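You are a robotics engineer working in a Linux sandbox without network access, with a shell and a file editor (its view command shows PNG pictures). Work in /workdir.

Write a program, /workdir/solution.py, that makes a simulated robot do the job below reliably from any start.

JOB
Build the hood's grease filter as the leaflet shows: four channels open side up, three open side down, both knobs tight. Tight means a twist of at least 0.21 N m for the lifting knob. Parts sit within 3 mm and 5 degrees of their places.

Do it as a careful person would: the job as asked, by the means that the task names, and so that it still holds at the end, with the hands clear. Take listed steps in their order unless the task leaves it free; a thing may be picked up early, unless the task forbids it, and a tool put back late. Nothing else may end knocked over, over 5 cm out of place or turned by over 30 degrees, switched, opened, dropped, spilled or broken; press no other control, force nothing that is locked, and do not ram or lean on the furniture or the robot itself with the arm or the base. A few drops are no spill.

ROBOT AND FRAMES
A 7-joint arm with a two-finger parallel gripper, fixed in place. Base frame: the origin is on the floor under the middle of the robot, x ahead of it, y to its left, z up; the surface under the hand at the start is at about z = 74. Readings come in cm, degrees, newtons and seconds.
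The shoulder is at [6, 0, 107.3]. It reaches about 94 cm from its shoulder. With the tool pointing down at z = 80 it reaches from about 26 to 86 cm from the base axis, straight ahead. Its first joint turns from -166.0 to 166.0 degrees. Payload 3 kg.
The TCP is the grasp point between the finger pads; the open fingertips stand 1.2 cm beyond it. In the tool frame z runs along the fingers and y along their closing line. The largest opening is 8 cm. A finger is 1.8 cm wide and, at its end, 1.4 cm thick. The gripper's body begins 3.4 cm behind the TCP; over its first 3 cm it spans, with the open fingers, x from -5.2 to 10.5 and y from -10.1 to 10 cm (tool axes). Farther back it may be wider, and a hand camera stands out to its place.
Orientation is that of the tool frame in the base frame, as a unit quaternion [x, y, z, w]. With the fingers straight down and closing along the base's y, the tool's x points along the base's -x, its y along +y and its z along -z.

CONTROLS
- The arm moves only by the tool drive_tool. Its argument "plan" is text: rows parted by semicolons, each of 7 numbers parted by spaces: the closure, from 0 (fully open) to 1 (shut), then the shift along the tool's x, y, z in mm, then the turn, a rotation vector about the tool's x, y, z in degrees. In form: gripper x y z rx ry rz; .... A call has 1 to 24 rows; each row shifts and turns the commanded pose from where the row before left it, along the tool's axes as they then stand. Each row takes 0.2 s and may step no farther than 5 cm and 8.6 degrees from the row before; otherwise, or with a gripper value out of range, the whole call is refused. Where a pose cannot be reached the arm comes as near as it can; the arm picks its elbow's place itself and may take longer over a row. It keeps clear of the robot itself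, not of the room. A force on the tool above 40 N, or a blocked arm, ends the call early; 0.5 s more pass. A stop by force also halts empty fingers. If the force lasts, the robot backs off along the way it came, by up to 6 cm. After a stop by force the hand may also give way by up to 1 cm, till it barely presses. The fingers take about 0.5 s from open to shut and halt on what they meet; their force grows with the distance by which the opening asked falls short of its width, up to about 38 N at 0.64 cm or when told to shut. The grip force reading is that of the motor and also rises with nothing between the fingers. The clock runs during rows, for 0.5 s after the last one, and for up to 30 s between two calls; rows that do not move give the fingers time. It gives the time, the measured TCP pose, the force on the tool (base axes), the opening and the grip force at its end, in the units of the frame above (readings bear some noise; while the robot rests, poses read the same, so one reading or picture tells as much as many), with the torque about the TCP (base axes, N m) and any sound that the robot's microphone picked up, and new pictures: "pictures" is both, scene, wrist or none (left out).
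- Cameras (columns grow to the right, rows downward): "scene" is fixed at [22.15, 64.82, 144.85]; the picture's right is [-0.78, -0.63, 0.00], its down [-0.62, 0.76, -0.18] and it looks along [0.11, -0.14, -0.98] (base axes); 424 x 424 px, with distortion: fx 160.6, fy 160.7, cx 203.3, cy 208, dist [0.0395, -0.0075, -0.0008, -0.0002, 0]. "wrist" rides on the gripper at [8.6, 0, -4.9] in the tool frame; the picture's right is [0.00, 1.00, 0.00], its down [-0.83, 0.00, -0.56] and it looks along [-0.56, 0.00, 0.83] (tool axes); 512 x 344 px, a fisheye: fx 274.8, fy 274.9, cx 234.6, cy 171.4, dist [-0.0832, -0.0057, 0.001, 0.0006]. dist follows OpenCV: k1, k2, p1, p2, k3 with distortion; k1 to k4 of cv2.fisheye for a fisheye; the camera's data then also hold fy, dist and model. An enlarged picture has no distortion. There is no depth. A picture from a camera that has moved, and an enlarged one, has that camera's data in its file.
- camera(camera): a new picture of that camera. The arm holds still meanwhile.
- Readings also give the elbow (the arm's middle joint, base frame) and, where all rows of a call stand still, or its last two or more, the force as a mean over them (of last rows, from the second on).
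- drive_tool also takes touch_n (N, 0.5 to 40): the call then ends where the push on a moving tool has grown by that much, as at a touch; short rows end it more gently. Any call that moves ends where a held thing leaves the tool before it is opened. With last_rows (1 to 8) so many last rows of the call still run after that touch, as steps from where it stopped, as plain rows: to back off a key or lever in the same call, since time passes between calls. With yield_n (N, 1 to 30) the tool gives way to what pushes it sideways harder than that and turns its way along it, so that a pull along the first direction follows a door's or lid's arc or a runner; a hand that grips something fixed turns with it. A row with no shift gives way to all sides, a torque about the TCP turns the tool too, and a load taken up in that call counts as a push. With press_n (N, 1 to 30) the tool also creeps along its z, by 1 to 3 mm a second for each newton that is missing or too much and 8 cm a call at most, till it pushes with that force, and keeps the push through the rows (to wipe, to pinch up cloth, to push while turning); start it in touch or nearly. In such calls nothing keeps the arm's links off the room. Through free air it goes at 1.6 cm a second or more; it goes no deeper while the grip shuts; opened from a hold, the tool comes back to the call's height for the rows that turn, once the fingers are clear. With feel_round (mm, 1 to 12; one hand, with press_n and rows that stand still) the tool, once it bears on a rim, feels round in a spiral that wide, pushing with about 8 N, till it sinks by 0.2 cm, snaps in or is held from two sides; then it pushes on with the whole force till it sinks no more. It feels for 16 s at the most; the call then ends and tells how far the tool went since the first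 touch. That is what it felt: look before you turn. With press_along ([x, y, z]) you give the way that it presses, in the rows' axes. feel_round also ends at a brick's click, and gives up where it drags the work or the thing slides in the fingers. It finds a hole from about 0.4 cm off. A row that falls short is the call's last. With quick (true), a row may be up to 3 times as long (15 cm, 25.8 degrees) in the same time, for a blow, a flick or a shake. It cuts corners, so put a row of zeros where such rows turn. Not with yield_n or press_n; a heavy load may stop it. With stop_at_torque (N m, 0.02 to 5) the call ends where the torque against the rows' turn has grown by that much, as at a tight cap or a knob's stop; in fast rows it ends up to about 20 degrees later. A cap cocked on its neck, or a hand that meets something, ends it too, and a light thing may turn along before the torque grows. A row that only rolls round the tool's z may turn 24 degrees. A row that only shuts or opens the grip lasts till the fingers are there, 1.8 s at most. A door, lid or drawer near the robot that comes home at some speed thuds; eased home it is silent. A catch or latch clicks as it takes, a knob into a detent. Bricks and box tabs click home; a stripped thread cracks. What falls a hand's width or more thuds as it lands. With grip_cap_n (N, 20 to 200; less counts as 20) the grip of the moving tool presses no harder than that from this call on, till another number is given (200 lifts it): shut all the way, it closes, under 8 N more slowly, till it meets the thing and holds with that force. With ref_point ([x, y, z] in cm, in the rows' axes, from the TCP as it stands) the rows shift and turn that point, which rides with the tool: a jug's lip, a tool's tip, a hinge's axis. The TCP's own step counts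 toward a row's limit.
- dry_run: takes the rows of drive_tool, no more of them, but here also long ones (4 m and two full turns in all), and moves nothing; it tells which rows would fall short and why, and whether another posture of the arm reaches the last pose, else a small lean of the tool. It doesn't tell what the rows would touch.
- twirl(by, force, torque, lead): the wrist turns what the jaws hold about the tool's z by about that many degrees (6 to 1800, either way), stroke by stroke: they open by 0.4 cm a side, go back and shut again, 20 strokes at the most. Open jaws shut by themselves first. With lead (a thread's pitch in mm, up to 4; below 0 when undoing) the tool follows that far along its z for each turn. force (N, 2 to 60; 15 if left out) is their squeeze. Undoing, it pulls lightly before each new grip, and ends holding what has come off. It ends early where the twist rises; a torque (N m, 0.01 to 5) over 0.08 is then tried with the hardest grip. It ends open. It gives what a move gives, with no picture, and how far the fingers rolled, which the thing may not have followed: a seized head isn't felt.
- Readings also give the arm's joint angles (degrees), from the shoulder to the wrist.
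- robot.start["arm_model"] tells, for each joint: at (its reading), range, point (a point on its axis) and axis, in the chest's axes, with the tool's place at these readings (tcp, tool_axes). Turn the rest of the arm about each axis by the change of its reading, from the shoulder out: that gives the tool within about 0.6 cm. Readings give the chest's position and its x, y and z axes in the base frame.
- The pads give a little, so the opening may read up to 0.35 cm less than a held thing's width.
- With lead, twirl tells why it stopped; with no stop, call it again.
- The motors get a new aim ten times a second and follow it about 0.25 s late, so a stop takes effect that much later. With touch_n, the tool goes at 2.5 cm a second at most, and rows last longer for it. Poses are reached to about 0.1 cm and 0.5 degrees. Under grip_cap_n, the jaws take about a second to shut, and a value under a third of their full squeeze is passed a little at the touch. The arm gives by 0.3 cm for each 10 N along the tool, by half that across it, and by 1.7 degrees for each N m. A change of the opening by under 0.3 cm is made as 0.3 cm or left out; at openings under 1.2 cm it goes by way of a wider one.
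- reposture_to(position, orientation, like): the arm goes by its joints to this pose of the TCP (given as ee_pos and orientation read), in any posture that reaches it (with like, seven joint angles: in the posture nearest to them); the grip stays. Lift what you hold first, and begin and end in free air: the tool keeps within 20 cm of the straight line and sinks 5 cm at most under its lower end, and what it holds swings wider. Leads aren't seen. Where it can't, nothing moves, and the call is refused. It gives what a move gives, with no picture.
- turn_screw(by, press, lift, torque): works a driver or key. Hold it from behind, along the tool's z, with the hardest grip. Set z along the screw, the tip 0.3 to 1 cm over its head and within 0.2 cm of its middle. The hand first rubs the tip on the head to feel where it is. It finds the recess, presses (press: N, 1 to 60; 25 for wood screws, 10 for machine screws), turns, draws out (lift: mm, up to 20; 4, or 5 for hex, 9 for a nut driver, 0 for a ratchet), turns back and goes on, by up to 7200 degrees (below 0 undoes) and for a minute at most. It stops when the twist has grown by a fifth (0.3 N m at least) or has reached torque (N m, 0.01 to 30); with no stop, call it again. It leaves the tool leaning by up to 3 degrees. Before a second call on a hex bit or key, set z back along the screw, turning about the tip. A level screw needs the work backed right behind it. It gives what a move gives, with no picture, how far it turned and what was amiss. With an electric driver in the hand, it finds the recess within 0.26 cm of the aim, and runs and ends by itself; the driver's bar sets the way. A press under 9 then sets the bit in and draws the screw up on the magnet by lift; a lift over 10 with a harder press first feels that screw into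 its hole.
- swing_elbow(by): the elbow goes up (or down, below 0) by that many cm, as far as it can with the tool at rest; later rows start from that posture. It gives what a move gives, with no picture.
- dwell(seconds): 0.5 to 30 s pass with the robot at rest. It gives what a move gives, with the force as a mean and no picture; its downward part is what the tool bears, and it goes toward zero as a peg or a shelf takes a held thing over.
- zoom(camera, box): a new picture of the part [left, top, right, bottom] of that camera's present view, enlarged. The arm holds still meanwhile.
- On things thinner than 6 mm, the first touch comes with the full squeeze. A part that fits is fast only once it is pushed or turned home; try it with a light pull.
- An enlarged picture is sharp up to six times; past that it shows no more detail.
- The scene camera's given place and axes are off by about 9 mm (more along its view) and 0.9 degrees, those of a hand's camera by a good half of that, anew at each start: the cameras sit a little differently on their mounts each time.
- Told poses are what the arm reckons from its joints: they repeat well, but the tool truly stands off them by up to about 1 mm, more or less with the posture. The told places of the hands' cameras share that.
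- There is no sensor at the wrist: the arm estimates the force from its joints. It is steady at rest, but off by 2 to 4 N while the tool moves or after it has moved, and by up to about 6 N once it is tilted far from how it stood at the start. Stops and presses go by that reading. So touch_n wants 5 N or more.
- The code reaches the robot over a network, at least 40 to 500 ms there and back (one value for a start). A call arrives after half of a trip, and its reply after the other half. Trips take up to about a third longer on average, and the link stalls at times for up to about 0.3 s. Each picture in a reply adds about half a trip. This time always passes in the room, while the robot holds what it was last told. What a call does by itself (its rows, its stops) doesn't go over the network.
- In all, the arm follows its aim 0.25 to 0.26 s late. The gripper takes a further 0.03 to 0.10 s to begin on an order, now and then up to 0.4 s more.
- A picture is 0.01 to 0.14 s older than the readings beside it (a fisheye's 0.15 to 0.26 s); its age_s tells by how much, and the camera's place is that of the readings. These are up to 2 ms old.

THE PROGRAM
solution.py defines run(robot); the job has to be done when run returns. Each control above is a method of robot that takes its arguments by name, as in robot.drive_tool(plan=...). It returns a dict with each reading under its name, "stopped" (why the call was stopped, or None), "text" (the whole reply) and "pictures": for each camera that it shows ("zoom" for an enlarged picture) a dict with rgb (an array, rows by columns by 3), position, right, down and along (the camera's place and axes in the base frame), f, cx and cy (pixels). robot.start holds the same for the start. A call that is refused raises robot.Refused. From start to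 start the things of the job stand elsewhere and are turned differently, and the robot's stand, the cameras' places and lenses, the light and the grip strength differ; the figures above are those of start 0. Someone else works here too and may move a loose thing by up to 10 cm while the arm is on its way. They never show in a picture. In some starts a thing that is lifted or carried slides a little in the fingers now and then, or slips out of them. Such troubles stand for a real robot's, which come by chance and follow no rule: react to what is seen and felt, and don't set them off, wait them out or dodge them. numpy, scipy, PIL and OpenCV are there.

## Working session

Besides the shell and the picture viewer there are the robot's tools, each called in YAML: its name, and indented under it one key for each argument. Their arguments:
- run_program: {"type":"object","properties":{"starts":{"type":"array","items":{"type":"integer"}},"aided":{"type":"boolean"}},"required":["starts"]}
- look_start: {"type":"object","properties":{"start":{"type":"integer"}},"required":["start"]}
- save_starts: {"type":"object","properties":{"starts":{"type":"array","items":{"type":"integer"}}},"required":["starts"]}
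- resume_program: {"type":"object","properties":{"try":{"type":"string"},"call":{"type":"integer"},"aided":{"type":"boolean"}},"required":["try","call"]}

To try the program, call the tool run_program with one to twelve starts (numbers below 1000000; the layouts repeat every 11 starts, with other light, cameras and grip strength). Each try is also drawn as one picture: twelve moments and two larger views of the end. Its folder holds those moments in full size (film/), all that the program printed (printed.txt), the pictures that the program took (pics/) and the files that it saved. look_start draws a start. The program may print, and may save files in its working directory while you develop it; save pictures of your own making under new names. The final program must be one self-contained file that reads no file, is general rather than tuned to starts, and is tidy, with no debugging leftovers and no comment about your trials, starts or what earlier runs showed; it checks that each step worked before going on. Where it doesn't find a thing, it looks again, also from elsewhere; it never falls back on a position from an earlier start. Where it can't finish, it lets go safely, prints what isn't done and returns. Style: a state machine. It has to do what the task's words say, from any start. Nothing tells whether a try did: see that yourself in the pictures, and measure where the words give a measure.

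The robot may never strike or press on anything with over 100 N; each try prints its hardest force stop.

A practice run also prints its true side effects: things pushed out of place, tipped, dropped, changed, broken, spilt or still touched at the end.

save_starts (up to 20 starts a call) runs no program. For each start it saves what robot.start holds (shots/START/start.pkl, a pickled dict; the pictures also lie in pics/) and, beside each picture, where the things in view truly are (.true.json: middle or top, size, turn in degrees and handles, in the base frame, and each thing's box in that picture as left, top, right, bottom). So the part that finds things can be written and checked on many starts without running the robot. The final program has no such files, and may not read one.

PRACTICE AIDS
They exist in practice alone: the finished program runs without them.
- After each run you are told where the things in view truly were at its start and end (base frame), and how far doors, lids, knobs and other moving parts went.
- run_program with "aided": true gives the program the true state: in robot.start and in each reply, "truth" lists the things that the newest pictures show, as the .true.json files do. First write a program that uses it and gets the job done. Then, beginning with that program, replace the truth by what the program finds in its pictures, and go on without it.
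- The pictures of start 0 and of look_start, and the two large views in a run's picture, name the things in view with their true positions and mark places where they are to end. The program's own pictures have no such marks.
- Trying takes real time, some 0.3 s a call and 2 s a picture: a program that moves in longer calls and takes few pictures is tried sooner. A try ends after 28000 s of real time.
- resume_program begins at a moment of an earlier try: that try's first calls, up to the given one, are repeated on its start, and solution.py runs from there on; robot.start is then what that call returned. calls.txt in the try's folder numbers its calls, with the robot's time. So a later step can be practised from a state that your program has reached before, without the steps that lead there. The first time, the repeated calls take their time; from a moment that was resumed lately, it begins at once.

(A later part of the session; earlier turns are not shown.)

```bash
cd /workdir; ls; wc -l src/*.py; cat build.sh; cat runs/027_start2/log.txt | tail -30; cat tmp/sn.py
```

```text
build.sh
dev
pics
runs
shots
solution.py
src
start0
tmp
   94 src/a_geometry.py
  135 src/b_shapes.py
  197 src/c_vision.py
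  260 src/d_finding.py
  370 src/e_planning.py
  122 src/f_arm.py
  467 src/g_job.py
 1645 total
#!/bin/bash
# ./build.sh dev|final
cd /workdir
if [ "$1" = final ]; then cat src/[a-x]_*.py | grep -v "#D$" | sed "s/ #F$//" > solution.py; else cat src/[a-x]_*.py dev/rec.py | grep -v "#F$" > solution.py; fi
python3 -m pyflakes solution.py 2>/dev/null; python3 -c "import solution" && wc -l solution.py
0 untwist [163.70 -79.50 -90.80 91.90 -79.60 88.80 -68.90]
7 stray side)0.23 side)0.20  comb0.20 side)0.19 side)0.17
7 found spacer comb [57.43 51.12 74.42 27.23 -23.26 -78.96] [14.53 30.15 0.42 26.14 -25.28 -85.77] 0.20 5
7 SETBACK No part that is due can be reached.
7 untwist [26.00 63.10 37.30 48.10 -33.50 77.00 -169.40]
15 stray side)0.23 side)0.22  comb0.21  comb0.20 side)0.19
15 found spacer comb [57.68 51.10 75.14 71.51 -59.49 -66.28] [14.78 30.10 1.14 68.63 -64.63 -71.64] 0.21 5
15 real time 59.83 robot time 389.40 NoneType: None

job.held=None
job.stray=Thing(COMB,nudge([60.53,50.77,81.34,0.75,0.53,-94.91]))
print(job.search())
bench.filled=list(STEPS[0]); bench.loose=[p for p in bench.loose if p.shape is not COMB]
print(job.choose())
print(job.draw_out())
print(job.search())
```

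```bash
cd /workdir; cat src/a_geometry.py src/b_shapes.py src/c_vision.py
```

```text
"""Builds the hood's grease filter in the leaflet's order.

Four channels open side up, two spacer combs, three channels open side down, two end rails, two knobs.
Everything is found with the hand camera, by fitting edge models of the parts to its pictures.
Lengths are in cm; a pose is a 4 x 4 matrix in the base frame.
"""
import enum
import itertools
from dataclasses import dataclass

import cv2
import numpy as np
from scipy.ndimage import maximum_filter
from scipy.spatial.transform import Rotation

TABLE = 74.0
UP = np.array([0.0, 0.0, 1.0])


# ---------------------------------------------------------------- poses

def pose_of(position=(0, 0, 0), rotation=np.eye(3)):
    pose = np.eye(4)
    pose[:3, :3], pose[:3, 3] = rotation, position
    return pose


def turned(degrees):
    """Rotation matrix of a rotation vector given in degrees."""
    return cv2.Rodrigues(np.radians(np.asarray(degrees, float)))[0]


def turn_of(rotation):
    return Rotation.from_matrix(rotation[:3, :3]).as_rotvec(degrees=True)


def nudge(step):
    """Pose of a shift (first three numbers) and a turn (last three)."""
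    return pose_of(step[:3], turned(step[3:]))


def level(x, y, z, yaw):
    return nudge([x, y, z, 0, 0, yaw])


def raised(pose, by):
    return level(0, 0, by, 0) @ pose


def inverse(pose):
    return pose_of(-pose[:3, 3] @ pose[:3, :3], pose[:3, :3].T)


def moved(pose, points):
    return np.asarray(points, float) @ pose[:3, :3].T + pose[:3, 3]


def heading(vector):
    return np.degrees(np.arctan2(vector[1], vector[0]))


def pointing(position, way, roll):
    """The pose whose x runs that way and which is rolled about it."""
    rise = heading([np.hypot(way[0], way[1]), way[2]])
    return level(*position, heading(way)) @ nudge([0, 0, 0, 0, -rise, 0]) @ nudge([0, 0, 0, roll, 0, 0])


def direction(degrees):
    return np.array([np.cos(np.radians(degrees)), np.sin(np.radians(degrees)), 0.0])


def wrapped(degrees, span=360):
    return (degrees + span / 2) % span - span / 2


def span(low, high, step):
    return np.linspace(low, high, int(np.ceil((high - low) / step - 1e-9)) + 1)


def box_distance(points, boxes):
    """Distance of each point from the nearest of the boxes; negative inside one."""
    beyond = np.maximum(boxes[None, :, 0] - points[:, None], points[:, None] - boxes[None, :, 1])
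    return (np.linalg.norm(np.maximum(beyond, 0), axis=2) + np.minimum(beyond.max(axis=2), 0)).min(axis=1)


def blocked(eye, points, boxes, beyond=False):
    """Whether the sight line to each point (or on through it) passes through one of the boxes."""
    rays = points - eye
    rays[np.abs(rays) < 1e-9] = 1e-9
    first = (boxes[:, 0, None] + 0.01 - eye) / rays
    second = (boxes[:, 1, None] - 0.01 - eye) / rays
    enter, leave = np.minimum(first, second).max(axis=2), np.maximum(first, second).min(axis=2)
    return ((leave > np.maximum(enter, 0)) & (beyond | (enter < 0.998))).any(axis=0)


# ---------------------------------------------------------------- what the things look like

def box(x0, x1, y0, y1, z0, z1):
    return np.sort([[x0, y0, z0], [x1, y1, z1]], axis=0)


def disc(size, z0, z1):
    """Boxes that fill a disc of that radius."""
    return [box(-x, x, -y, y, z0, z1) for x, y, _ in (size * direction(a) for a in range(10, 90, 10))]


def line(start, end, outward, spacing=0.4):
    """Samples along an edge: rows of point, tangent and the direction away from the face that it bounds."""
    start, end = np.array(start, float), np.array(end, float)
    length = np.linalg.norm(end - start)
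    count = max(1, round(length / spacing))
    return [[*(start + (end - start) * (i + 0.5) / count), *((end - start) / length), *outward] for i in range(count)]


def sides(x, y, z, spacing=0.4):
    return [row for s in (-1, 1) for row in line((-x, s * y, z), (x, s * y, z), (0, s, 0), spacing)]


def ends(x, y, z, spacing=0.15):
    return [row for s in (-1, 1) for row in line((s * x, -y, z), (s * x, y, z), (s, 0, 0), spacing)]


def ring(x, y, z, radius, count, facing=1, rise=0):
    return [[*([x, y, z] + radius * direction(a)), *direction(a + 90), *(facing * direction(a) + rise * UP)]
            for a in np.arange(count) * 360 / count]


def shifted(rows, x, y):
    return list(np.array(rows) + [x, y, 0, 0, 0, 0, 0, 0, 0])


def box_edges(boxes):
    rows = []
    for (low, high), axis, first, second in itertools.product(boxes, range(3), (0, 1), (0, 1)):
        start, outward = low.copy(), np.zeros(3)
        for other, far in (((axis + 1) % 3, first), ((axis + 2) % 3, second)):
            start[other], outward[other] = (high if far else low)[other], 0.7 if far else -0.7
        end = start.copy()
        end[axis] = high[axis]
        rows += line(start, end, outward, 0.1 if axis else 0.3)
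    return rows


class Shape:
    """A thing as boxes (they hide and obstruct) and edges (they are fitted), standing on its origin.

    least is the support in the pictures from which it counts as seen. With outline, only the edges of its
    silhouette show. berth is the room that the arm leaves it.
    """

    def __init__(self, name, colour, least, boxes, edges, outline=False, berth=0.1, grain=0.7):
        self.name, self.colour, self.least, self.outline, self.berth = name, colour, least, outline, berth
        self.boxes, self.edges = np.array(boxes, float), np.array(edges, float)
        self.size = self.boxes[:, 1].max(axis=0) - self.boxes[:, 0].min(axis=0)
        self.tops = np.array([(x, y, high[2]) for low, high in self.boxes
                              for x in span(low[0], high[0], grain) for y in span(low[1], high[1], grain)])
        self.crest = self.tops[self.tops[:, 2] > self.size[2] - 0.01]
        lengthwise = self.edges[np.abs(self.edges[:, 3]) > 0.999]
        self.lines = [line for line in np.unique(lengthwise[:, 1:3], axis=0)
                      if (lengthwise[:, 1:3] == line).all(axis=1).sum() > 40]
        self.cloud = np.vstack([self.tops, self.tops[::3] * [1, 1, 0]])
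        self.bulk = np.array([corner for low, high in self.boxes if (high - low).max() > 2.5
                              for corner in itertools.product(*zip(low, high))])


def frame_shape():
    boxes, edges = [], sides(12.7, 11.87, 4.1) + ends(13.1, 8.2, 4.1, 0.4)
    for s in (-1, 1):
        boxes += [box(-13.1, 13.1, s * 9.75, s * 11.87, 0, 4.1), box(-12.8, 12.8, s * 7.2, s * 9.7, 0, 0.3),
                  box(s * 12.8, s * 13.1, -11.9, 11.9, 0, 4.1), box(-0.3, 0.3, s * 10.5, s * 11.1, 4.1, 6.5)]
        edges += line((-12.6, s * 9.83, 4.1), (12.6, s * 9.83, 4.1), (0, -s, 0))
        edges += line((-12.6, s * 7.2, 0.3), (12.6, s * 7.2, 0.3), (0, -s, 0))
        edges += line((s * 12.84, -8.2, 4.1), (s * 12.84, 8.2, 4.1), (-s, 0, 0))
        for t in (-1, 1):
            boxes += [box(t * 12.8, t * 13.1, s * 8.3, s * 11.9, 4.1, 4.7),
                      box(t * 9.7, t * 10.3, s * 10.5, s * 11.1, 4.1, 4.8)]
            edges += line((t * 13.1, s * 8.4, 4.7), (t * 13.1, s * 11.8, 4.7), (t, 0, 0))
        for x in (-6, 0, 6):
            boxes.append(box(x - 0.7, x + 0.7, s * 7.8, s * 9.55, 0.3, 1.12))
            edges += shifted(ends(0.705, 0.8, 1.12, 0.25) + sides(0.65, 0.865, 1.12, 0.25), x, s * 8.665)
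    return Shape('frame', 'metal', 0.6, boxes, edges, berth=0.25)


def leaflet_shape():
    boxes = [box(-21, 21, 13.4 * k / 14, 20.5 - 7 * k / 14, 0, 26.5 * k / 14) for k in range(1, 15)]
    edges = line((-21, 0, 0.1), (21, 0, 0.1), (0, -1, 0), 0.8)
    for s in (-1, 1):
        edges += line((s * 21, 0, 0.1), (s * 21, 13.4, 26.5), (s, 0, 0), 0.8)
    return Shape('leaflet', 'paper', 0.4, boxes, edges, berth=2.0, grain=3.0)


CHANNEL_WALLS = [box(-9.55, 9.55, s * 1.88, s * 2.0, 0, 1.6) for s in (-1, 1)]
COMB_BOXES = [box(-12.7, 12.7, -0.7, 0.7, 0, 0.5)] + [box(s * a, s * b, -0.7, 0.7, 0.5, 1.62)
                                                       for s in (-1, 1) for a, b in ((2.1, 3.9), (8.1, 12.7))]
FRAME = frame_shape()
LEAFLET = leaflet_shape()
TROUGH = Shape('channel (open side up)', 'metal', 0.48, CHANNEL_WALLS + [box(-9.55, 9.55, -2, 2, 0, 0.12)],
               sides(9.4, 2.0, 1.6) + sides(9.4, 1.88, 0.12) + ends(9.55, 1.8, 0.12))
CAP = Shape('channel (open side down)', 'metal', 0.58, CHANNEL_WALLS + [box(-9.55, 9.55, -2, 2, 1.48, 1.6)],
            sides(9.4, 1.93, 1.6) + ends(9.53, 1.8, 1.6))
COMB = Shape('spacer comb', 'red', 0.5, COMB_BOXES, box_edges(COMB_BOXES), outline=True)
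TOPPLED_BOXES = [np.sort(corners[:, [0, 2, 1]] + [0, -0.25, 0.7], axis=0) for corners in COMB_BOXES]
TOPPLED = Shape('spacer comb (on its side)', 'red', 0.52, TOPPLED_BOXES, box_edges(TOPPLED_BOXES), outline=True)
RAIL = Shape('end rail', 'metal', 0.55, [box(-12.7, 12.7, -1.8, 1.8, 0, 0.9)],
             sides(12.5, 1.8, 0.9) + ends(12.7, 1.6, 0.9)
             + [row for x in (-10, 0, 10) for row in ring(x, 0.7, 0.9, 0.37, 12, -1)])
KNOB = Shape('lifting knob', 'black', 0.72, disc(1.44, 0.5, 1.8) + disc(0.88, 0, 0.5),
             ring(0, 0, 1.8, 1.44, 42, rise=1) + ring(0, 0, 0.5, 1.44, 42, rise=-1) + ring(0, 0, 0, 0.88, 26, rise=-1),
             outline=True)


def assembled(seats):
    """The frame with the parts in those seats, as one shape. Of their edges only the rails' are fixed enough to fit."""
    boxes = [np.sort(moved(seat.pose, corners), axis=0) for seat in seats for corners in seat.shape.boxes]
    edges = [np.r_[moved(seat.pose, row[:3]), (row[3:].reshape(2, 3) @ seat.pose[:3, :3].T).ravel()]
             for seat in seats if seat.shape is RAIL for row in RAIL.edges]
    return Shape('frame', 'metal', 0.5, [*FRAME.boxes, *boxes], [*FRAME.edges, *edges], berth=FRAME.berth)


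@dataclass(eq=False)
class Thing:
    """A shape at a pose. margin is by how much its support in the pictures exceeded what the shape needs."""
    shape: Shape
    pose: np.ndarray
    margin: float = 0.0

    @property
    def place(self):
        return self.pose[:3, 3]

# ---------------------------------------------------------------- seeing

def finger_boxes(gap):
    return [box(-x, x, s * (gap / 2 + inner), s * (gap / 2 + outer), top, bottom) for s in (-1, 1)
            for x, inner, outer, top, bottom in ((0.9, 0, 1.45, -0.4, 1.2), (1.1, 0, 2.1, -1.3, -0.4),
                                                 (1.3, 0, 2.7, -2.1, -1.3), (1.5, 0, 2.8, -3.4, -2.1))]


def sampled(image, pixels):
    """Values of an image at pixel positions held in an array of any shape."""
    flat = pixels.reshape(-1, 2).astype(np.float32)
    padded = np.resize(flat, (-(-max(len(flat), 1) // 1024), 1024, 2))
    values = cv2.remap(image, padded, None, cv2.INTER_LINEAR)
    return values.reshape(-1, *image.shape[2:])[:len(flat)].reshape(*pixels.shape[:-1], *image.shape[2:])


def tool_pose(reply):
    return pose_of(reply['ee_pos'], Rotation.from_quat(reply['orientation']).as_matrix())


class Eye:
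    """The hand camera's pose on the tool: as told at first, then as calibrated."""

    def __init__(self, reply):
        picture = reply['pictures']['wrist']
        axes = np.c_[picture['right'], picture['down'], picture['along']]
        self.told = inverse(tool_pose(reply)) @ pose_of(picture['position'], Rotation.from_matrix(axes).as_matrix())
        self.mount = self.told


class View:
    """One picture of the hand camera."""

    def __init__(self, eye, reply):
        picture = reply['pictures']['wrist']
        self.eye, self.gap, self.tool = eye, reply['finger_gap'], tool_pose(reply)
        self.focal, self.centre = np.array([picture['f'], picture['fy']]), np.array([picture['cx'], picture['cy']])
        self.bend = picture['dist']
        self.rgb = cv2.GaussianBlur(picture['rgb'].astype(np.float32), None, 0.7)
        self.slopes = {}
        self.clear = self.clear_pixels()

    @property
    def camera(self):
        return self.tool @ self.eye.mount

    def pixels(self, points, camera=None):
        camera = self.camera if camera is None else camera
        local = (points - camera[:3, 3]) @ camera[:3, :3]
        radius = np.hypot(local[..., 0], local[..., 1]) + 1e-9
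        angle = np.minimum(np.arctan2(radius, local[..., 2]), 1.5)
        bent = angle * np.polyval([*self.bend[::-1], 1], angle * angle)
        return local[..., :2] * (bent / radius)[..., None] * self.focal + self.centre

    def cover(self, mask, points):
        """Blanks what a convex body with these points hides."""
        cv2.fillConvexPoly(mask, cv2.convexHull(self.pixels(points).astype(np.int32)), 0)

    def hide(self, thing):
        """Leaves out of account what the thing covers."""
        mask = np.ones_like(self.clear)
        self.cover(mask, moved(thing.pose, thing.shape.cloud))
        self.clear = self.clear * cv2.erode(mask, np.ones((11, 11)))

    def clear_pixels(self):
        """1 where the picture shows the room, 0 on the hand and outside the lens's circle."""
        mask = np.zeros(self.rgb.shape[:2], np.uint8)
        cv2.circle(mask, self.centre.astype(int), int(0.97 * self.focal[0]), 1, -1)
        palm = [box(-3, 2.2, y, y + 2, -4.4, -3.4) for y in range(-10, 10, 2)]
        for low, high in finger_boxes(self.gap) + palm:
            self.cover(mask, moved(self.tool, list(itertools.product(*zip(low, high)))))
        mask[[0, -1]] = mask[:, [0, -1]] = 0
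        return cv2.erode(mask, np.ones((7, 7))).astype(np.float32)

    def slope(self, colour):
        """Gradient of an image in which things of that colour are bright."""
        if colour not in self.slopes:
            red, green, blue = cv2.split(self.rgb)
            image = {'metal': blue - 0.44 * red, 'paper': blue,
                     'red': 0.6 * (red - 1.25 * green), 'black': -60 * np.log(red + 20)}[colour]
            self.slopes[colour] = cv2.merge([cv2.Sobel(image, -1, 1, 0, scale=1 / 8),
                                             cv2.Sobel(image, -1, 0, 1, scale=1 / 8)])
            if colour == 'red':
                reds = ((red - green) / (red + green + 20) > 0.28).astype(np.float32)
                self.slopes[colour] *= cv2.morphologyEx(reds, cv2.MORPH_GRADIENT, np.ones((7, 7)))[..., None]
        return self.slopes[colour]

    def edges(self, thing, others=()):
        """The thing's edge samples that this view can show, with their pixels, outward normals and pixels per cm."""
        shape, eye = thing.shape, self.camera[:3, 3]
        points, tangents, outward = np.split(shape.edges, 3, axis=1)
        world = moved(thing.pose, points)
        pixels = self.pixels(world)
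        keep = sampled(self.clear, pixels) > 0.99
        own_eye = moved(inverse(thing.pose), eye)
        keep[keep] = ~blocked(own_eye, (points + 0.03 * outward * shape.outline)[keep], shape.boxes, shape.outline)
        for other in others:
            back = inverse(other.pose)
            keep[keep] = ~blocked(moved(back, eye), moved(back, world[keep]), other.shape.boxes)
        points, pixels = points[keep], pixels[keep]
        along = self.pixels(moved(thing.pose, points + 0.01 * tangents[keep])) - pixels
        normals = along[:, ::-1] * [1, -1] / (np.linalg.norm(along, axis=1, keepdims=True) + 1e-12)
        scale = 100 * ((self.pixels(moved(thing.pose, points + 0.01 * outward[keep])) - pixels) * normals).sum(axis=1)
        return shape.edges[keep], pixels, normals * np.sign(scale)[:, None], np.abs(scale)

    def agreement(self, colour, pixels, normals):
        """From -1 to 1: how well the picture shows an edge with these normals at these pixels."""
        slope = sampled(self.slope(colour), pixels)
        size = np.linalg.norm(slope, axis=-1)
        cosine = -(slope * normals).sum(axis=-1) / (size + 1e-6)
        return cosine ** 3 * size / (size + 1.5) * sampled(self.clear, pixels)

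    def matches(self, thing, others, reach):
        """Edge samples with the pixels, within reach (cm) across the edge, at which the picture shows them."""
        samples, pixels, normals, scale = self.edges(thing, others)
        steps = np.linspace(-1, 1, 25)
        offsets = np.clip(reach * scale, 2.5, 20)[:, None] * steps
        tries = pixels[:, None] + normals[:, None] * offsets[..., None]
        slope = sampled(self.slope(thing.shape.colour), tries)
        rise = -(slope * normals[:, None]).sum(axis=2)
        peak = (rise >= np.roll(rise, 1, 1)) & (rise > np.roll(rise, -1, 1)) & (np.abs(steps) < 1)
        peak &= (rise > np.maximum(1.5, 0.8 * np.linalg.norm(slope, axis=2))) & (sampled(self.clear, tries) > 0.99)
        rows = np.flatnonzero(peak.any(axis=1))
        best = (peak * np.sqrt(np.abs(rise)) * np.exp(-steps ** 2)).argmax(axis=1)[rows]
        before, top, after = (rise[rows, best + k] for k in (-1, 0, 1))
        fraction = 0.5 * (before - after) / (before - 2 * top + after - 1e-9)
        found = tries[rows, best] + (tries[rows, best + 1] - tries[rows, best]) * fraction[:, None]
        return samples[rows, :3], found, normals[rows], top / (top + 3)


def evidence(thing, views, others=()):
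    """The edge samples in sight, and how well (0 to 1) the pictures show each."""
    samples, values = [], []
    for view in views:
        rows, pixels, normals, scale = view.edges(thing, others)
        offsets = np.outer(np.maximum(1, 0.13 * scale), np.linspace(-1, 1, 5))
        tries = pixels[:, None] + normals[:, None] * offsets[..., None]
        samples.append(rows)
        values.append(np.maximum(view.agreement(thing.shape.colour, tries, normals[:, None]).max(axis=1), 0))
    return np.concatenate(samples), np.concatenate(values)


def support(thing, views, others=()):
    """How well (0 to 1) the views show the thing where it is thought to be; a missing side counts much."""
    samples, values = evidence(thing, views, others)
    if len(values) < 15:
        return 0.0
    side = np.round(np.arctan2(samples[:, 7], samples[:, 6]) / (np.pi / 2)) % 4
    weakest = min((values[side == k].mean() for k in range(4) if (side == k).sum() > 5), default=0)
    return 0.7 * values.mean() + 0.3 * weakest


def slide(thing, views, others, along, across, twist, step):
    """The thing, put where on a grid of level shifts and turns its edges agree best with the views."""
    shifts = np.array(list(itertools.product(span(-along, along, step), span(-across, across, step), [0])))
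    twists = span(-twist, twist, np.degrees(2.5 * step / thing.shape.size[0]))
    score = -1e-3 * np.linalg.norm(shifts, axis=1) - 1e-4 * np.abs(twists)[:, None]
    for view in views:
        samples, _, normals, _ = view.edges(thing, others)
        every = len(samples) // 160 + 1
        for row, degrees in zip(score, twists):
            world = moved(thing.pose, moved(level(0, 0, 0, degrees), samples[::every, :3]) + shifts[:, None])
            row += every * view.agreement(thing.shape.colour, view.pixels(world), normals[::every]).sum(axis=1)
    i, j = np.unravel_index(score.argmax(), score.shape)
    return Thing(thing.shape, thing.pose @ level(*shifts[j], twists[i]))


LYING = (3, 3, 0, 0, 0, 10)


def refine(thing, views, others=(), loose=LYING, reaches=(0.6, 0.3, 0.15, 0.1), eye_loose=(0,) * 6, guides=None):
    """Fits the thing's pose, and with eye_loose also the camera's offset, to the edges in the views.

    loose holds the expected errors of the six numbers of a nudge. guides are the poses at which each view
    seems to show the thing at first.
    """
    eye, spread = views[0].eye, np.r_[loose, eye_loose].astype(float)
    free, state, first_mount = np.flatnonzero(spread), np.zeros(12), eye.mount

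    def misses(x):
        pose, mount = thing.pose @ nudge(x[:6]), first_mount @ nudge(x[6:])
        return np.concatenate([((view.pixels(moved(pose, points), view.tool @ mount) - pixels) * normals).sum(axis=1)
                               for view, (points, pixels, normals, _) in zip(views, pairs)])

    for reach in reaches:
        poses, guides = guides or [thing.pose @ nudge(state[:6])] * len(views), None
        pairs = [view.matches(Thing(thing.shape, pose), others, reach) for view, pose in zip(views, poses)]
        trust = np.concatenate([pair[3] for pair in pairs])
        for leniency in (60, 20, 6, 4):
            miss = misses(state)
            jacobian = np.array([(misses(state + 1e-3 * np.eye(12)[k]) - miss) / 1e-3 for k in free]).T
            weight = 0.3 * trust / (1 + (miss / max(0.6, leniency * reach)) ** 2)
            normal = jacobian.T @ (jacobian * weight[:, None]) + np.diag(spread[free] ** -2)
            state[free] -= np.linalg.solve(normal, jacobian.T @ (weight * miss) + state[free] / spread[free] ** 2)
        eye.mount = first_mount @ nudge(state[6:])
    return Thing(thing.shape, thing.pose @ nudge(state[:6]))
```

```bash
cd /workdir; cat src/d_finding.py
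```

```text
# ---------------------------------------------------------------- finding things on the table

def bar_contrasts(length, width, y=0.0):
    """Pairs of patches (x, y, length, width), the first on a bar and the second beside it."""
    pairs = [((x, y, length / 3, 0.7 * width), (x, y + s * (width / 2 + 0.75), length / 3, 0.9))
             for x in (-length / 3, 0, length / 3) for s in (-1, 1)]
    return pairs + 2 * [((s * (length / 2 - 1.0), y, 1.5, 0.7 * width), (s * (length / 2 + 1.0), y, 1.5, 0.7 * width))
                        for s in (-1, 1)]


FRAME_PATTERN = bar_contrasts(26.0, 5.4, 9.6) + bar_contrasts(26.0, 5.4, -9.6)
LEAFLET_PATTERN = ([((x, 1.5, 8, 2.4), (x, -1.2, 8, 1.5)) for x in (-16, -8, 0, 8, 16)]
                   + [((x, 12, 12, 12), (x, -1.2, 8, 1.5)) for x in (-12, 0, 12)]
                   + [((s * 19, 1.5, 3, 2.4), (s * 24.5, 0.9, 3, 1.5)) for s in (-1, 1)])
KNOB_PATTERN = [((0, 0, 2.1, 2.1), (*(3.0 * direction(a))[:2], 1.5, 1.5)) for a in range(0, 360, 45)]


class Map:
    """The views put together as one picture from straight above."""
    CELL, SIZE, RANGE = 0.3, 500, 102

    def __init__(self, views, centre, height, hiding=()):
        self.centre = np.array([centre[0], centre[1], TABLE])
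        steps = (np.arange(self.SIZE) - self.SIZE / 2) * self.CELL
        points = self.centre + np.dstack([*np.meshgrid(steps, steps), np.full((self.SIZE,) * 2, height)])
        total, weights = 1e-9 * np.array([160.0, 130.0, 92.0]), 1e-9
        for view in views:
            mask, pixels = view.clear.copy(), view.pixels(points)
            for thing in hiding:
                view.cover(mask, moved(thing.pose, thing.shape.bulk))
            weight = sampled(mask, pixels) * (50 / np.linalg.norm(points - view.camera[:3, 3], axis=2)) ** 12
            total, weights = total + sampled(view.rgb, pixels) * weight[..., None], weights + weight[..., None]
        red, green, blue = cv2.split((total / weights).astype(np.float32))
        self.images = {'metal': blue / (red + 10), 'paper': np.maximum(blue - 0.6 * red, 0) / 200,
                       'red': 0.4 * (red - green) / (red + 20), 'black': -0.2 * np.log(red + 20)}

    def find(self, colour, pattern, angles, count):
        """The level poses at which the pattern of contrasts is met best."""
        middle, found = self.SIZE / 2, []
        for angle in angles:
            image = cv2.warpAffine(self.images[colour], cv2.getRotationMatrix2D((middle, middle), float(angle), 1),
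                                   (self.SIZE,) * 2, borderMode=cv2.BORDER_REPLICATE)
            means = {size: cv2.blur(image, tuple(2 * int(s / self.CELL / 2) + 1 for s in size))
                     for size in {patch[2:] for pair in pattern for patch in pair}}
            score = 0
            for pair in pattern:
                on, off = (np.roll(means[p[2:]], (-round(p[1] / self.CELL), -round(p[0] / self.CELL)), (0, 1))
                           for p in pair)
                score = score + (on - off) / (np.abs(on - off) + 0.08) / len(pattern)
            for row, column in np.argwhere((score == cv2.dilate(score, np.ones((9, 9)))) & (score > 0.15)):
                offset = moved(level(0, 0, 0, angle), self.CELL * np.array([column - middle, row - middle, 0]))
                if np.linalg.norm((self.centre + offset)[:2]) < self.RANGE:
                    found.append((score[row, column], level(*(self.centre + offset), angle)))
        poses = []
        for _, pose in sorted(found, key=lambda entry: -entry[0]):
            if all(np.linalg.norm((pose - other)[:3, 3]) > 3.5 for other in poses):
                poses.append(pose)
            if len(poses) == count:
                break
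        return poses


def nearest(views, place, count):
    """The views that show that place from nearest by."""
    showing = [view for view in views if sampled(view.clear, view.pixels(place + span(-6, 6, 6)[:, None] * [1, 1, 0])).any()]
    return sorted(showing, key=lambda view: np.linalg.norm(view.camera[:3, 3] - place))[:count]


def judged(thing, views, others=()):
    return Thing(thing.shape, thing.pose, support(thing, views, others) - thing.shape.least)


def surest(things):
    return max(things, key=lambda thing: thing.margin)


def best_fit(guess, views, others, along, across, twist):
    """The best fit of a thing that lies flat, within those distances and that turn from the guess."""
    step = max(0.06, 1.5 * np.linalg.norm(views[0].camera[:3, 3] - guess.place) / views[0].focal[0])
    band, guesses = np.clip(2 * step, 0.3, across), [guess]
    if twist:
        guesses = [slide(Thing(guess.shape, guess.pose @ level(0, y, 0, 0)), views, others, 0, band, twist, step)
                   for y in span(band - across, across - band, 2 * band)]
    guesses = [slide(guess, views, others, along, step if twist else across, 0, step) for guess in guesses]
    fits = [refine(guess, views, others, (3, 3, 0, 0, 0, 3 * twist), (2 * step, step, 0.1)) for guess in guesses]
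    return surest(judged(fit, views, others) for fit in fits)


def lookalikes(part):
    """The part, and what it is easily mistaken for."""
    others = {TROUGH: [(CAP, 0)], CAP: [(TROUGH, 0)], RAIL: [(RAIL, 180)],
              COMB: [(TOPPLED, 0), (TOPPLED, 180)], TOPPLED: [(COMB, 0), (TOPPLED, 180)]}.get(part.shape, [])
    return [part] + [Thing(shape, part.pose @ level(0, 0, 0, turn)) for shape, turn in others]


def identify(part, views, others, along, across, twist, loyalty=0.0):
    """best_fit for the part, or for one of its lookalikes if that fits better by more than loyalty."""
    fits = [best_fit(guess, views, others, along, across, twist * (part.shape is not KNOB)) for guess in lookalikes(part)]
    return max(fits, key=lambda fit: fit.margin + loyalty * (fit.shape is part.shape))


def in_fingers(part, view):
    """The held part as the view shows it. That it has sunk or tipped in the fingers has to show clearly."""
    if part.shape is KNOB:
        return refine(part, [view], loose=(0, 0, 0.5, 0, 0, 0), reaches=(0.4, 0.2, 0.1))
    firm, shifted = (refine(slide(Thing(part.shape, raised(part.pose, z)), [view], (), 1.2, 0, 0, 0.1), [view],
                            loose=(0.5, 0.05, sink, 0.2, tip, 0.4), reaches=(0.4, 0.2, 0.1))
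                     for z, sink, tip in ((0, 0.1, 0.05), (-0.2, 0.5, 4.0)))
    return shifted if support(shifted, [view]) > support(firm, [view]) + 0.15 else firm


def seeming(frame, view):
    """The frame as one view of a badly known camera seems to show it."""
    guesses = [slide(Thing(frame.shape, raised(frame.pose, z)), [view], (), 3, 3, 4, 0.25) for z in (-1.5, 0, 1.5)]
    return surest(judged(refine(guess, [view], loose=(1,) * 6, reaches=(0.5, 0.25)), [view]) for guess in guesses)


def find_frame(views, guess):
    """The frame, roughly, turned as nearly like the guess as it can be; None if the views don't show it."""
    yaw = heading(guess.pose[:, 0])
    for pose in Map(views, guess.place, 2.0).find('metal', FRAME_PATTERN, yaw + np.arange(-90, 90, 4), 20):
        for view in nearest(views, pose[:3, 3], 2):
            frame = seeming(Thing(guess.shape, pose), view)
            if frame.margin > 0:
                return Thing(frame.shape, level(*frame.place[:2], TABLE, heading(frame.pose[:, 0])))
    return None


def find_leaflet(views, frame):
    behind = heading(frame.place) - 90
    poses = Map(views, frame.place, 0.0).find('paper', LEAFLET_PATTERN, span(behind - 70, behind + 70, 3), 3)
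    fits = [best_fit(Thing(LEAFLET, pose), views, [frame], 3, 1.5, 3) for pose in poses]
    return surest(fits) if any(fit.margin > 0 for fit in fits) else None


def overlap(first, second):
    """Share of the first thing's footprint that lies in the second's."""
    local = moved(inverse(second.pose) @ first.pose, first.shape.cloud)
    low, high = second.shape.boxes[:, 0].min(axis=0), second.shape.boxes[:, 1].max(axis=0)
    return ((local > low - 0.2) & (local < high + 0.2))[:, :2].all(axis=1).mean()


def find_parts(views, fixed):
    """The parts that lie loose on the table beside the fixed things, best seen first."""
    plan, fits, parts = Map(views, fixed[0].place, 1.3, fixed), [], []
    for shape, pattern, count, along in ((CAP, bar_contrasts(19.1, 4.0), 16, 2.4), (RAIL, bar_contrasts(25.4, 3.6), 14, 1.2),
                                         (COMB, bar_contrasts(25.4, 1.8), 4, 6.0), (KNOB, KNOB_PATTERN, 6, 1.2)):
        for pose in plan.find(shape.colour, pattern, [0] if shape is KNOB else range(0, 180, 3), count):
            near = nearest(views, pose[:3, 3], 3)
            if near and all(overlap(Thing(shape, pose), other) < 0.5 for other in fixed):
                fits.append(identify(Thing(shape, pose), near, fixed, along, 0.9, 4))
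    for part in sorted(fits, key=lambda fit: -fit.margin):
        if part.margin > 0 and all(overlap(part, other) < 0.3 for other in parts):
            parts.append(part)
    return parts


def calibrate(frame, views):
    """Fits the camera's mount and the frame together to those of the views that show it; None if they disagree."""
    seen = {view: seeming(frame, view) for view in views}
    views = [view for view in views if seen[view].margin > 0]
    if len(views) < 6:
        return None
    guides = [seen[view].pose for view in views]
    frame = refine(frame, views, reaches=(0.3, 0.3, 0.15, 0.1), eye_loose=(1,) * 6, guides=guides)
    return frame if all(support(frame, [view]) > 0.55 for view in views) else None


# ---------------------------------------------------------------- finding a part that has fallen, however it lies

def distance_to(points, things):
    """Distance of each point from the nearest of the things, or from the table."""
    return np.min([points[:, 2] - TABLE] + [box_distance(moved(inverse(thing.pose), points), thing.shape.boxes)
                                            for thing in things], axis=0)


def bar_poses(guess, views, others, count):
    """The likeliest poses of a long part near a level guess, judged by its long edges alone."""
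    stations, steps = span(-7, 7, 2), np.array([0.15, 0.3])
    cells = np.stack(np.meshgrid(np.arange(-120, 120), np.arange(-15, 45), indexing='ij'), axis=-1) * steps
    shown = []
    for x in stations:
        points = moved(guess.pose, np.c_[np.full(cells[..., 0].size, x), cells.reshape(-1, 2)])
        agreements = []
        for view in views:
            pixels = view.pixels(points)
            along = view.pixels(points + 0.01 * guess.pose[:3, 0]) - pixels
            normals = along[:, ::-1] * [1, -1] / np.linalg.norm(along, axis=1, keepdims=True)
            agreements.append(view.agreement(guess.shape.colour, pixels, normals))
        free = distance_to(points, others) > 0.4
        shown.append({side: (free * np.maximum(side * np.array(agreements), 0).sum(axis=0))
                      .reshape(cells.shape[:2]).astype(np.float32) for side in (-1, 1)})
    found, (rows, columns) = [], np.indices((120, 24))
    for roll in range(-60, 61, 12):
        edges = [(np.sign(y), np.round(moved(nudge([0, 0, 0, roll, 0, 0]), [0, y, z])[1:] / steps).astype(int))
                 for y, z in guess.shape.lines]
        planes = [cv2.dilate(sum(np.roll(plane[side], -shift, (0, 1)) for side, shift in edges), np.ones((2, 2)))
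                  for plane in shown]
        for slopes in itertools.product(span(-0.7, 0.7, 0.025), span(-0.4, 0.4, 0.05)):
            starts = np.round(np.outer(stations, slopes) / steps).astype(int) + [60, 15]
            score = sum(plane[i:i + 120, j:j + 24] for plane, (i, j) in zip(planes, starts))
            found.append((score.max(), *cells[60:, 15:][np.unravel_index(score.argmax(), score.shape)], *slopes, roll))
    poses = []
    for _, y, z, sideways, upward, roll in sorted(found, reverse=True):
        pose = guess.pose @ pointing([0, y, z], [1, sideways, upward], roll)
        corners = [(x, y, z) for x in (-7, 7) for y, z in guess.shape.lines]
        if all(np.abs(moved(pose, corners) - moved(other, corners)).max() > 0.9 for other in poses):
            poses.append(pose)
        if len(poses) == count:
            break
    return poses


def dark_spots(guess, views, size, count):
    """The points near a level guess at which the views agree best in showing a dark spot of that radius."""
    (x, y, _), step = guess.shape.size / 2 + 8, min(0.3, size / 2)
    cells = np.stack(np.meshgrid(span(-x, x, step), span(-y, y, step), span(0.8, 7.4, 1.5 * step)), axis=-1)
    points, score = moved(guess.pose, cells), 0
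    for view in views:
        reach = size * view.focal[0] / np.linalg.norm(view.camera[:3, 3] - guess.place - 3 * UP)
        light = cv2.GaussianBlur(np.log(view.rgb[..., 0] + 20), None, reach / 3)
        around = np.sort([np.roll(light, np.round(1.8 * reach * direction(a)[:2]).astype(int), (0, 1))
                          for a in range(0, 360, 30)], axis=0)[2]
        score = score + sampled(np.sqrt(np.maximum(around - light, 0)) * view.clear, view.pixels(points))
    peaks = (score == maximum_filter(score, 7)) & (score > 0.3 * score.max())
    return points[peaks][np.argsort(-score[peaks])[:count]]


def stray_guesses(last, views, others):
    """Lists of guesses for a part that has come down near its last known pose, the more telling list first."""
    guess = Thing(last.shape, level(*last.place[:2], TABLE, heading(last.pose[:, 0])))
    if last.shape is KNOB:
        yield [Thing(KNOB, level(*spot - z * UP, 0)) for spot in dark_spots(guess, views, 1.44, 10) for z in (0.3, 1.2)]
        return
    if last.shape is RAIL:
        holes = [spot for spot in dark_spots(guess, views, 0.37, 20) if distance_to(spot[None], others)[0] > 0.45]
        yield [Thing(RAIL, pointing((left + right) / 2, right - left, roll) @ level(0, -0.7, -0.9, 0))
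               for left, middle, right in itertools.permutations(holes, 3) for roll in range(-30, 31, 10)
               if abs(np.linalg.norm(right - left) - 20) < 0.5 and np.linalg.norm(left + right - 2 * middle) < 1]
    yield [last] + [slide(bar, views, others, 8, 0, 0, 0.15) for pose in bar_poses(guess, views, others, 8)
                    for bar in lookalikes(Thing(last.shape, pose))]


def find_stray(last, views, others):
    """A part that has come down somewhere near its last known pose, or None."""
    tilt, along = (3, 0) if last.shape is KNOB else (20, 1.5)
    for guesses in stray_guesses(last, views, others):
        fits = [refine(guess, views, others, (1, 1, 1, tilt, tilt, 5), (0.5, 0.3, 0.15)) for guess in guesses]
        fits = [judged(slide(fit, views, others, along, 0, 0, 0.05), views, others) for fit in fits
                if np.quantile(distance_to(moved(fit.pose, fit.shape.crest), others), 0.3) > 0.5]
        log('stray', *[f'{f.shape.name[-5:]}{f.margin:.2f}' for f in sorted(fits, key=lambda f: -f.margin)[:5]]) #D
        if any(fit.margin > -0.1 for fit in fits):
            return max(fits, key=lambda fit: fit.margin + 0.05 * (fit.shape is last.shape))
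    return None


def lies_flat(part):
    x, y, _ = part.shape.size / 2
    return np.abs(moved(part.pose, list(itertools.product((-x, x), (-y, y), [0])))[:, 2] - TABLE).max() < 0.45
```

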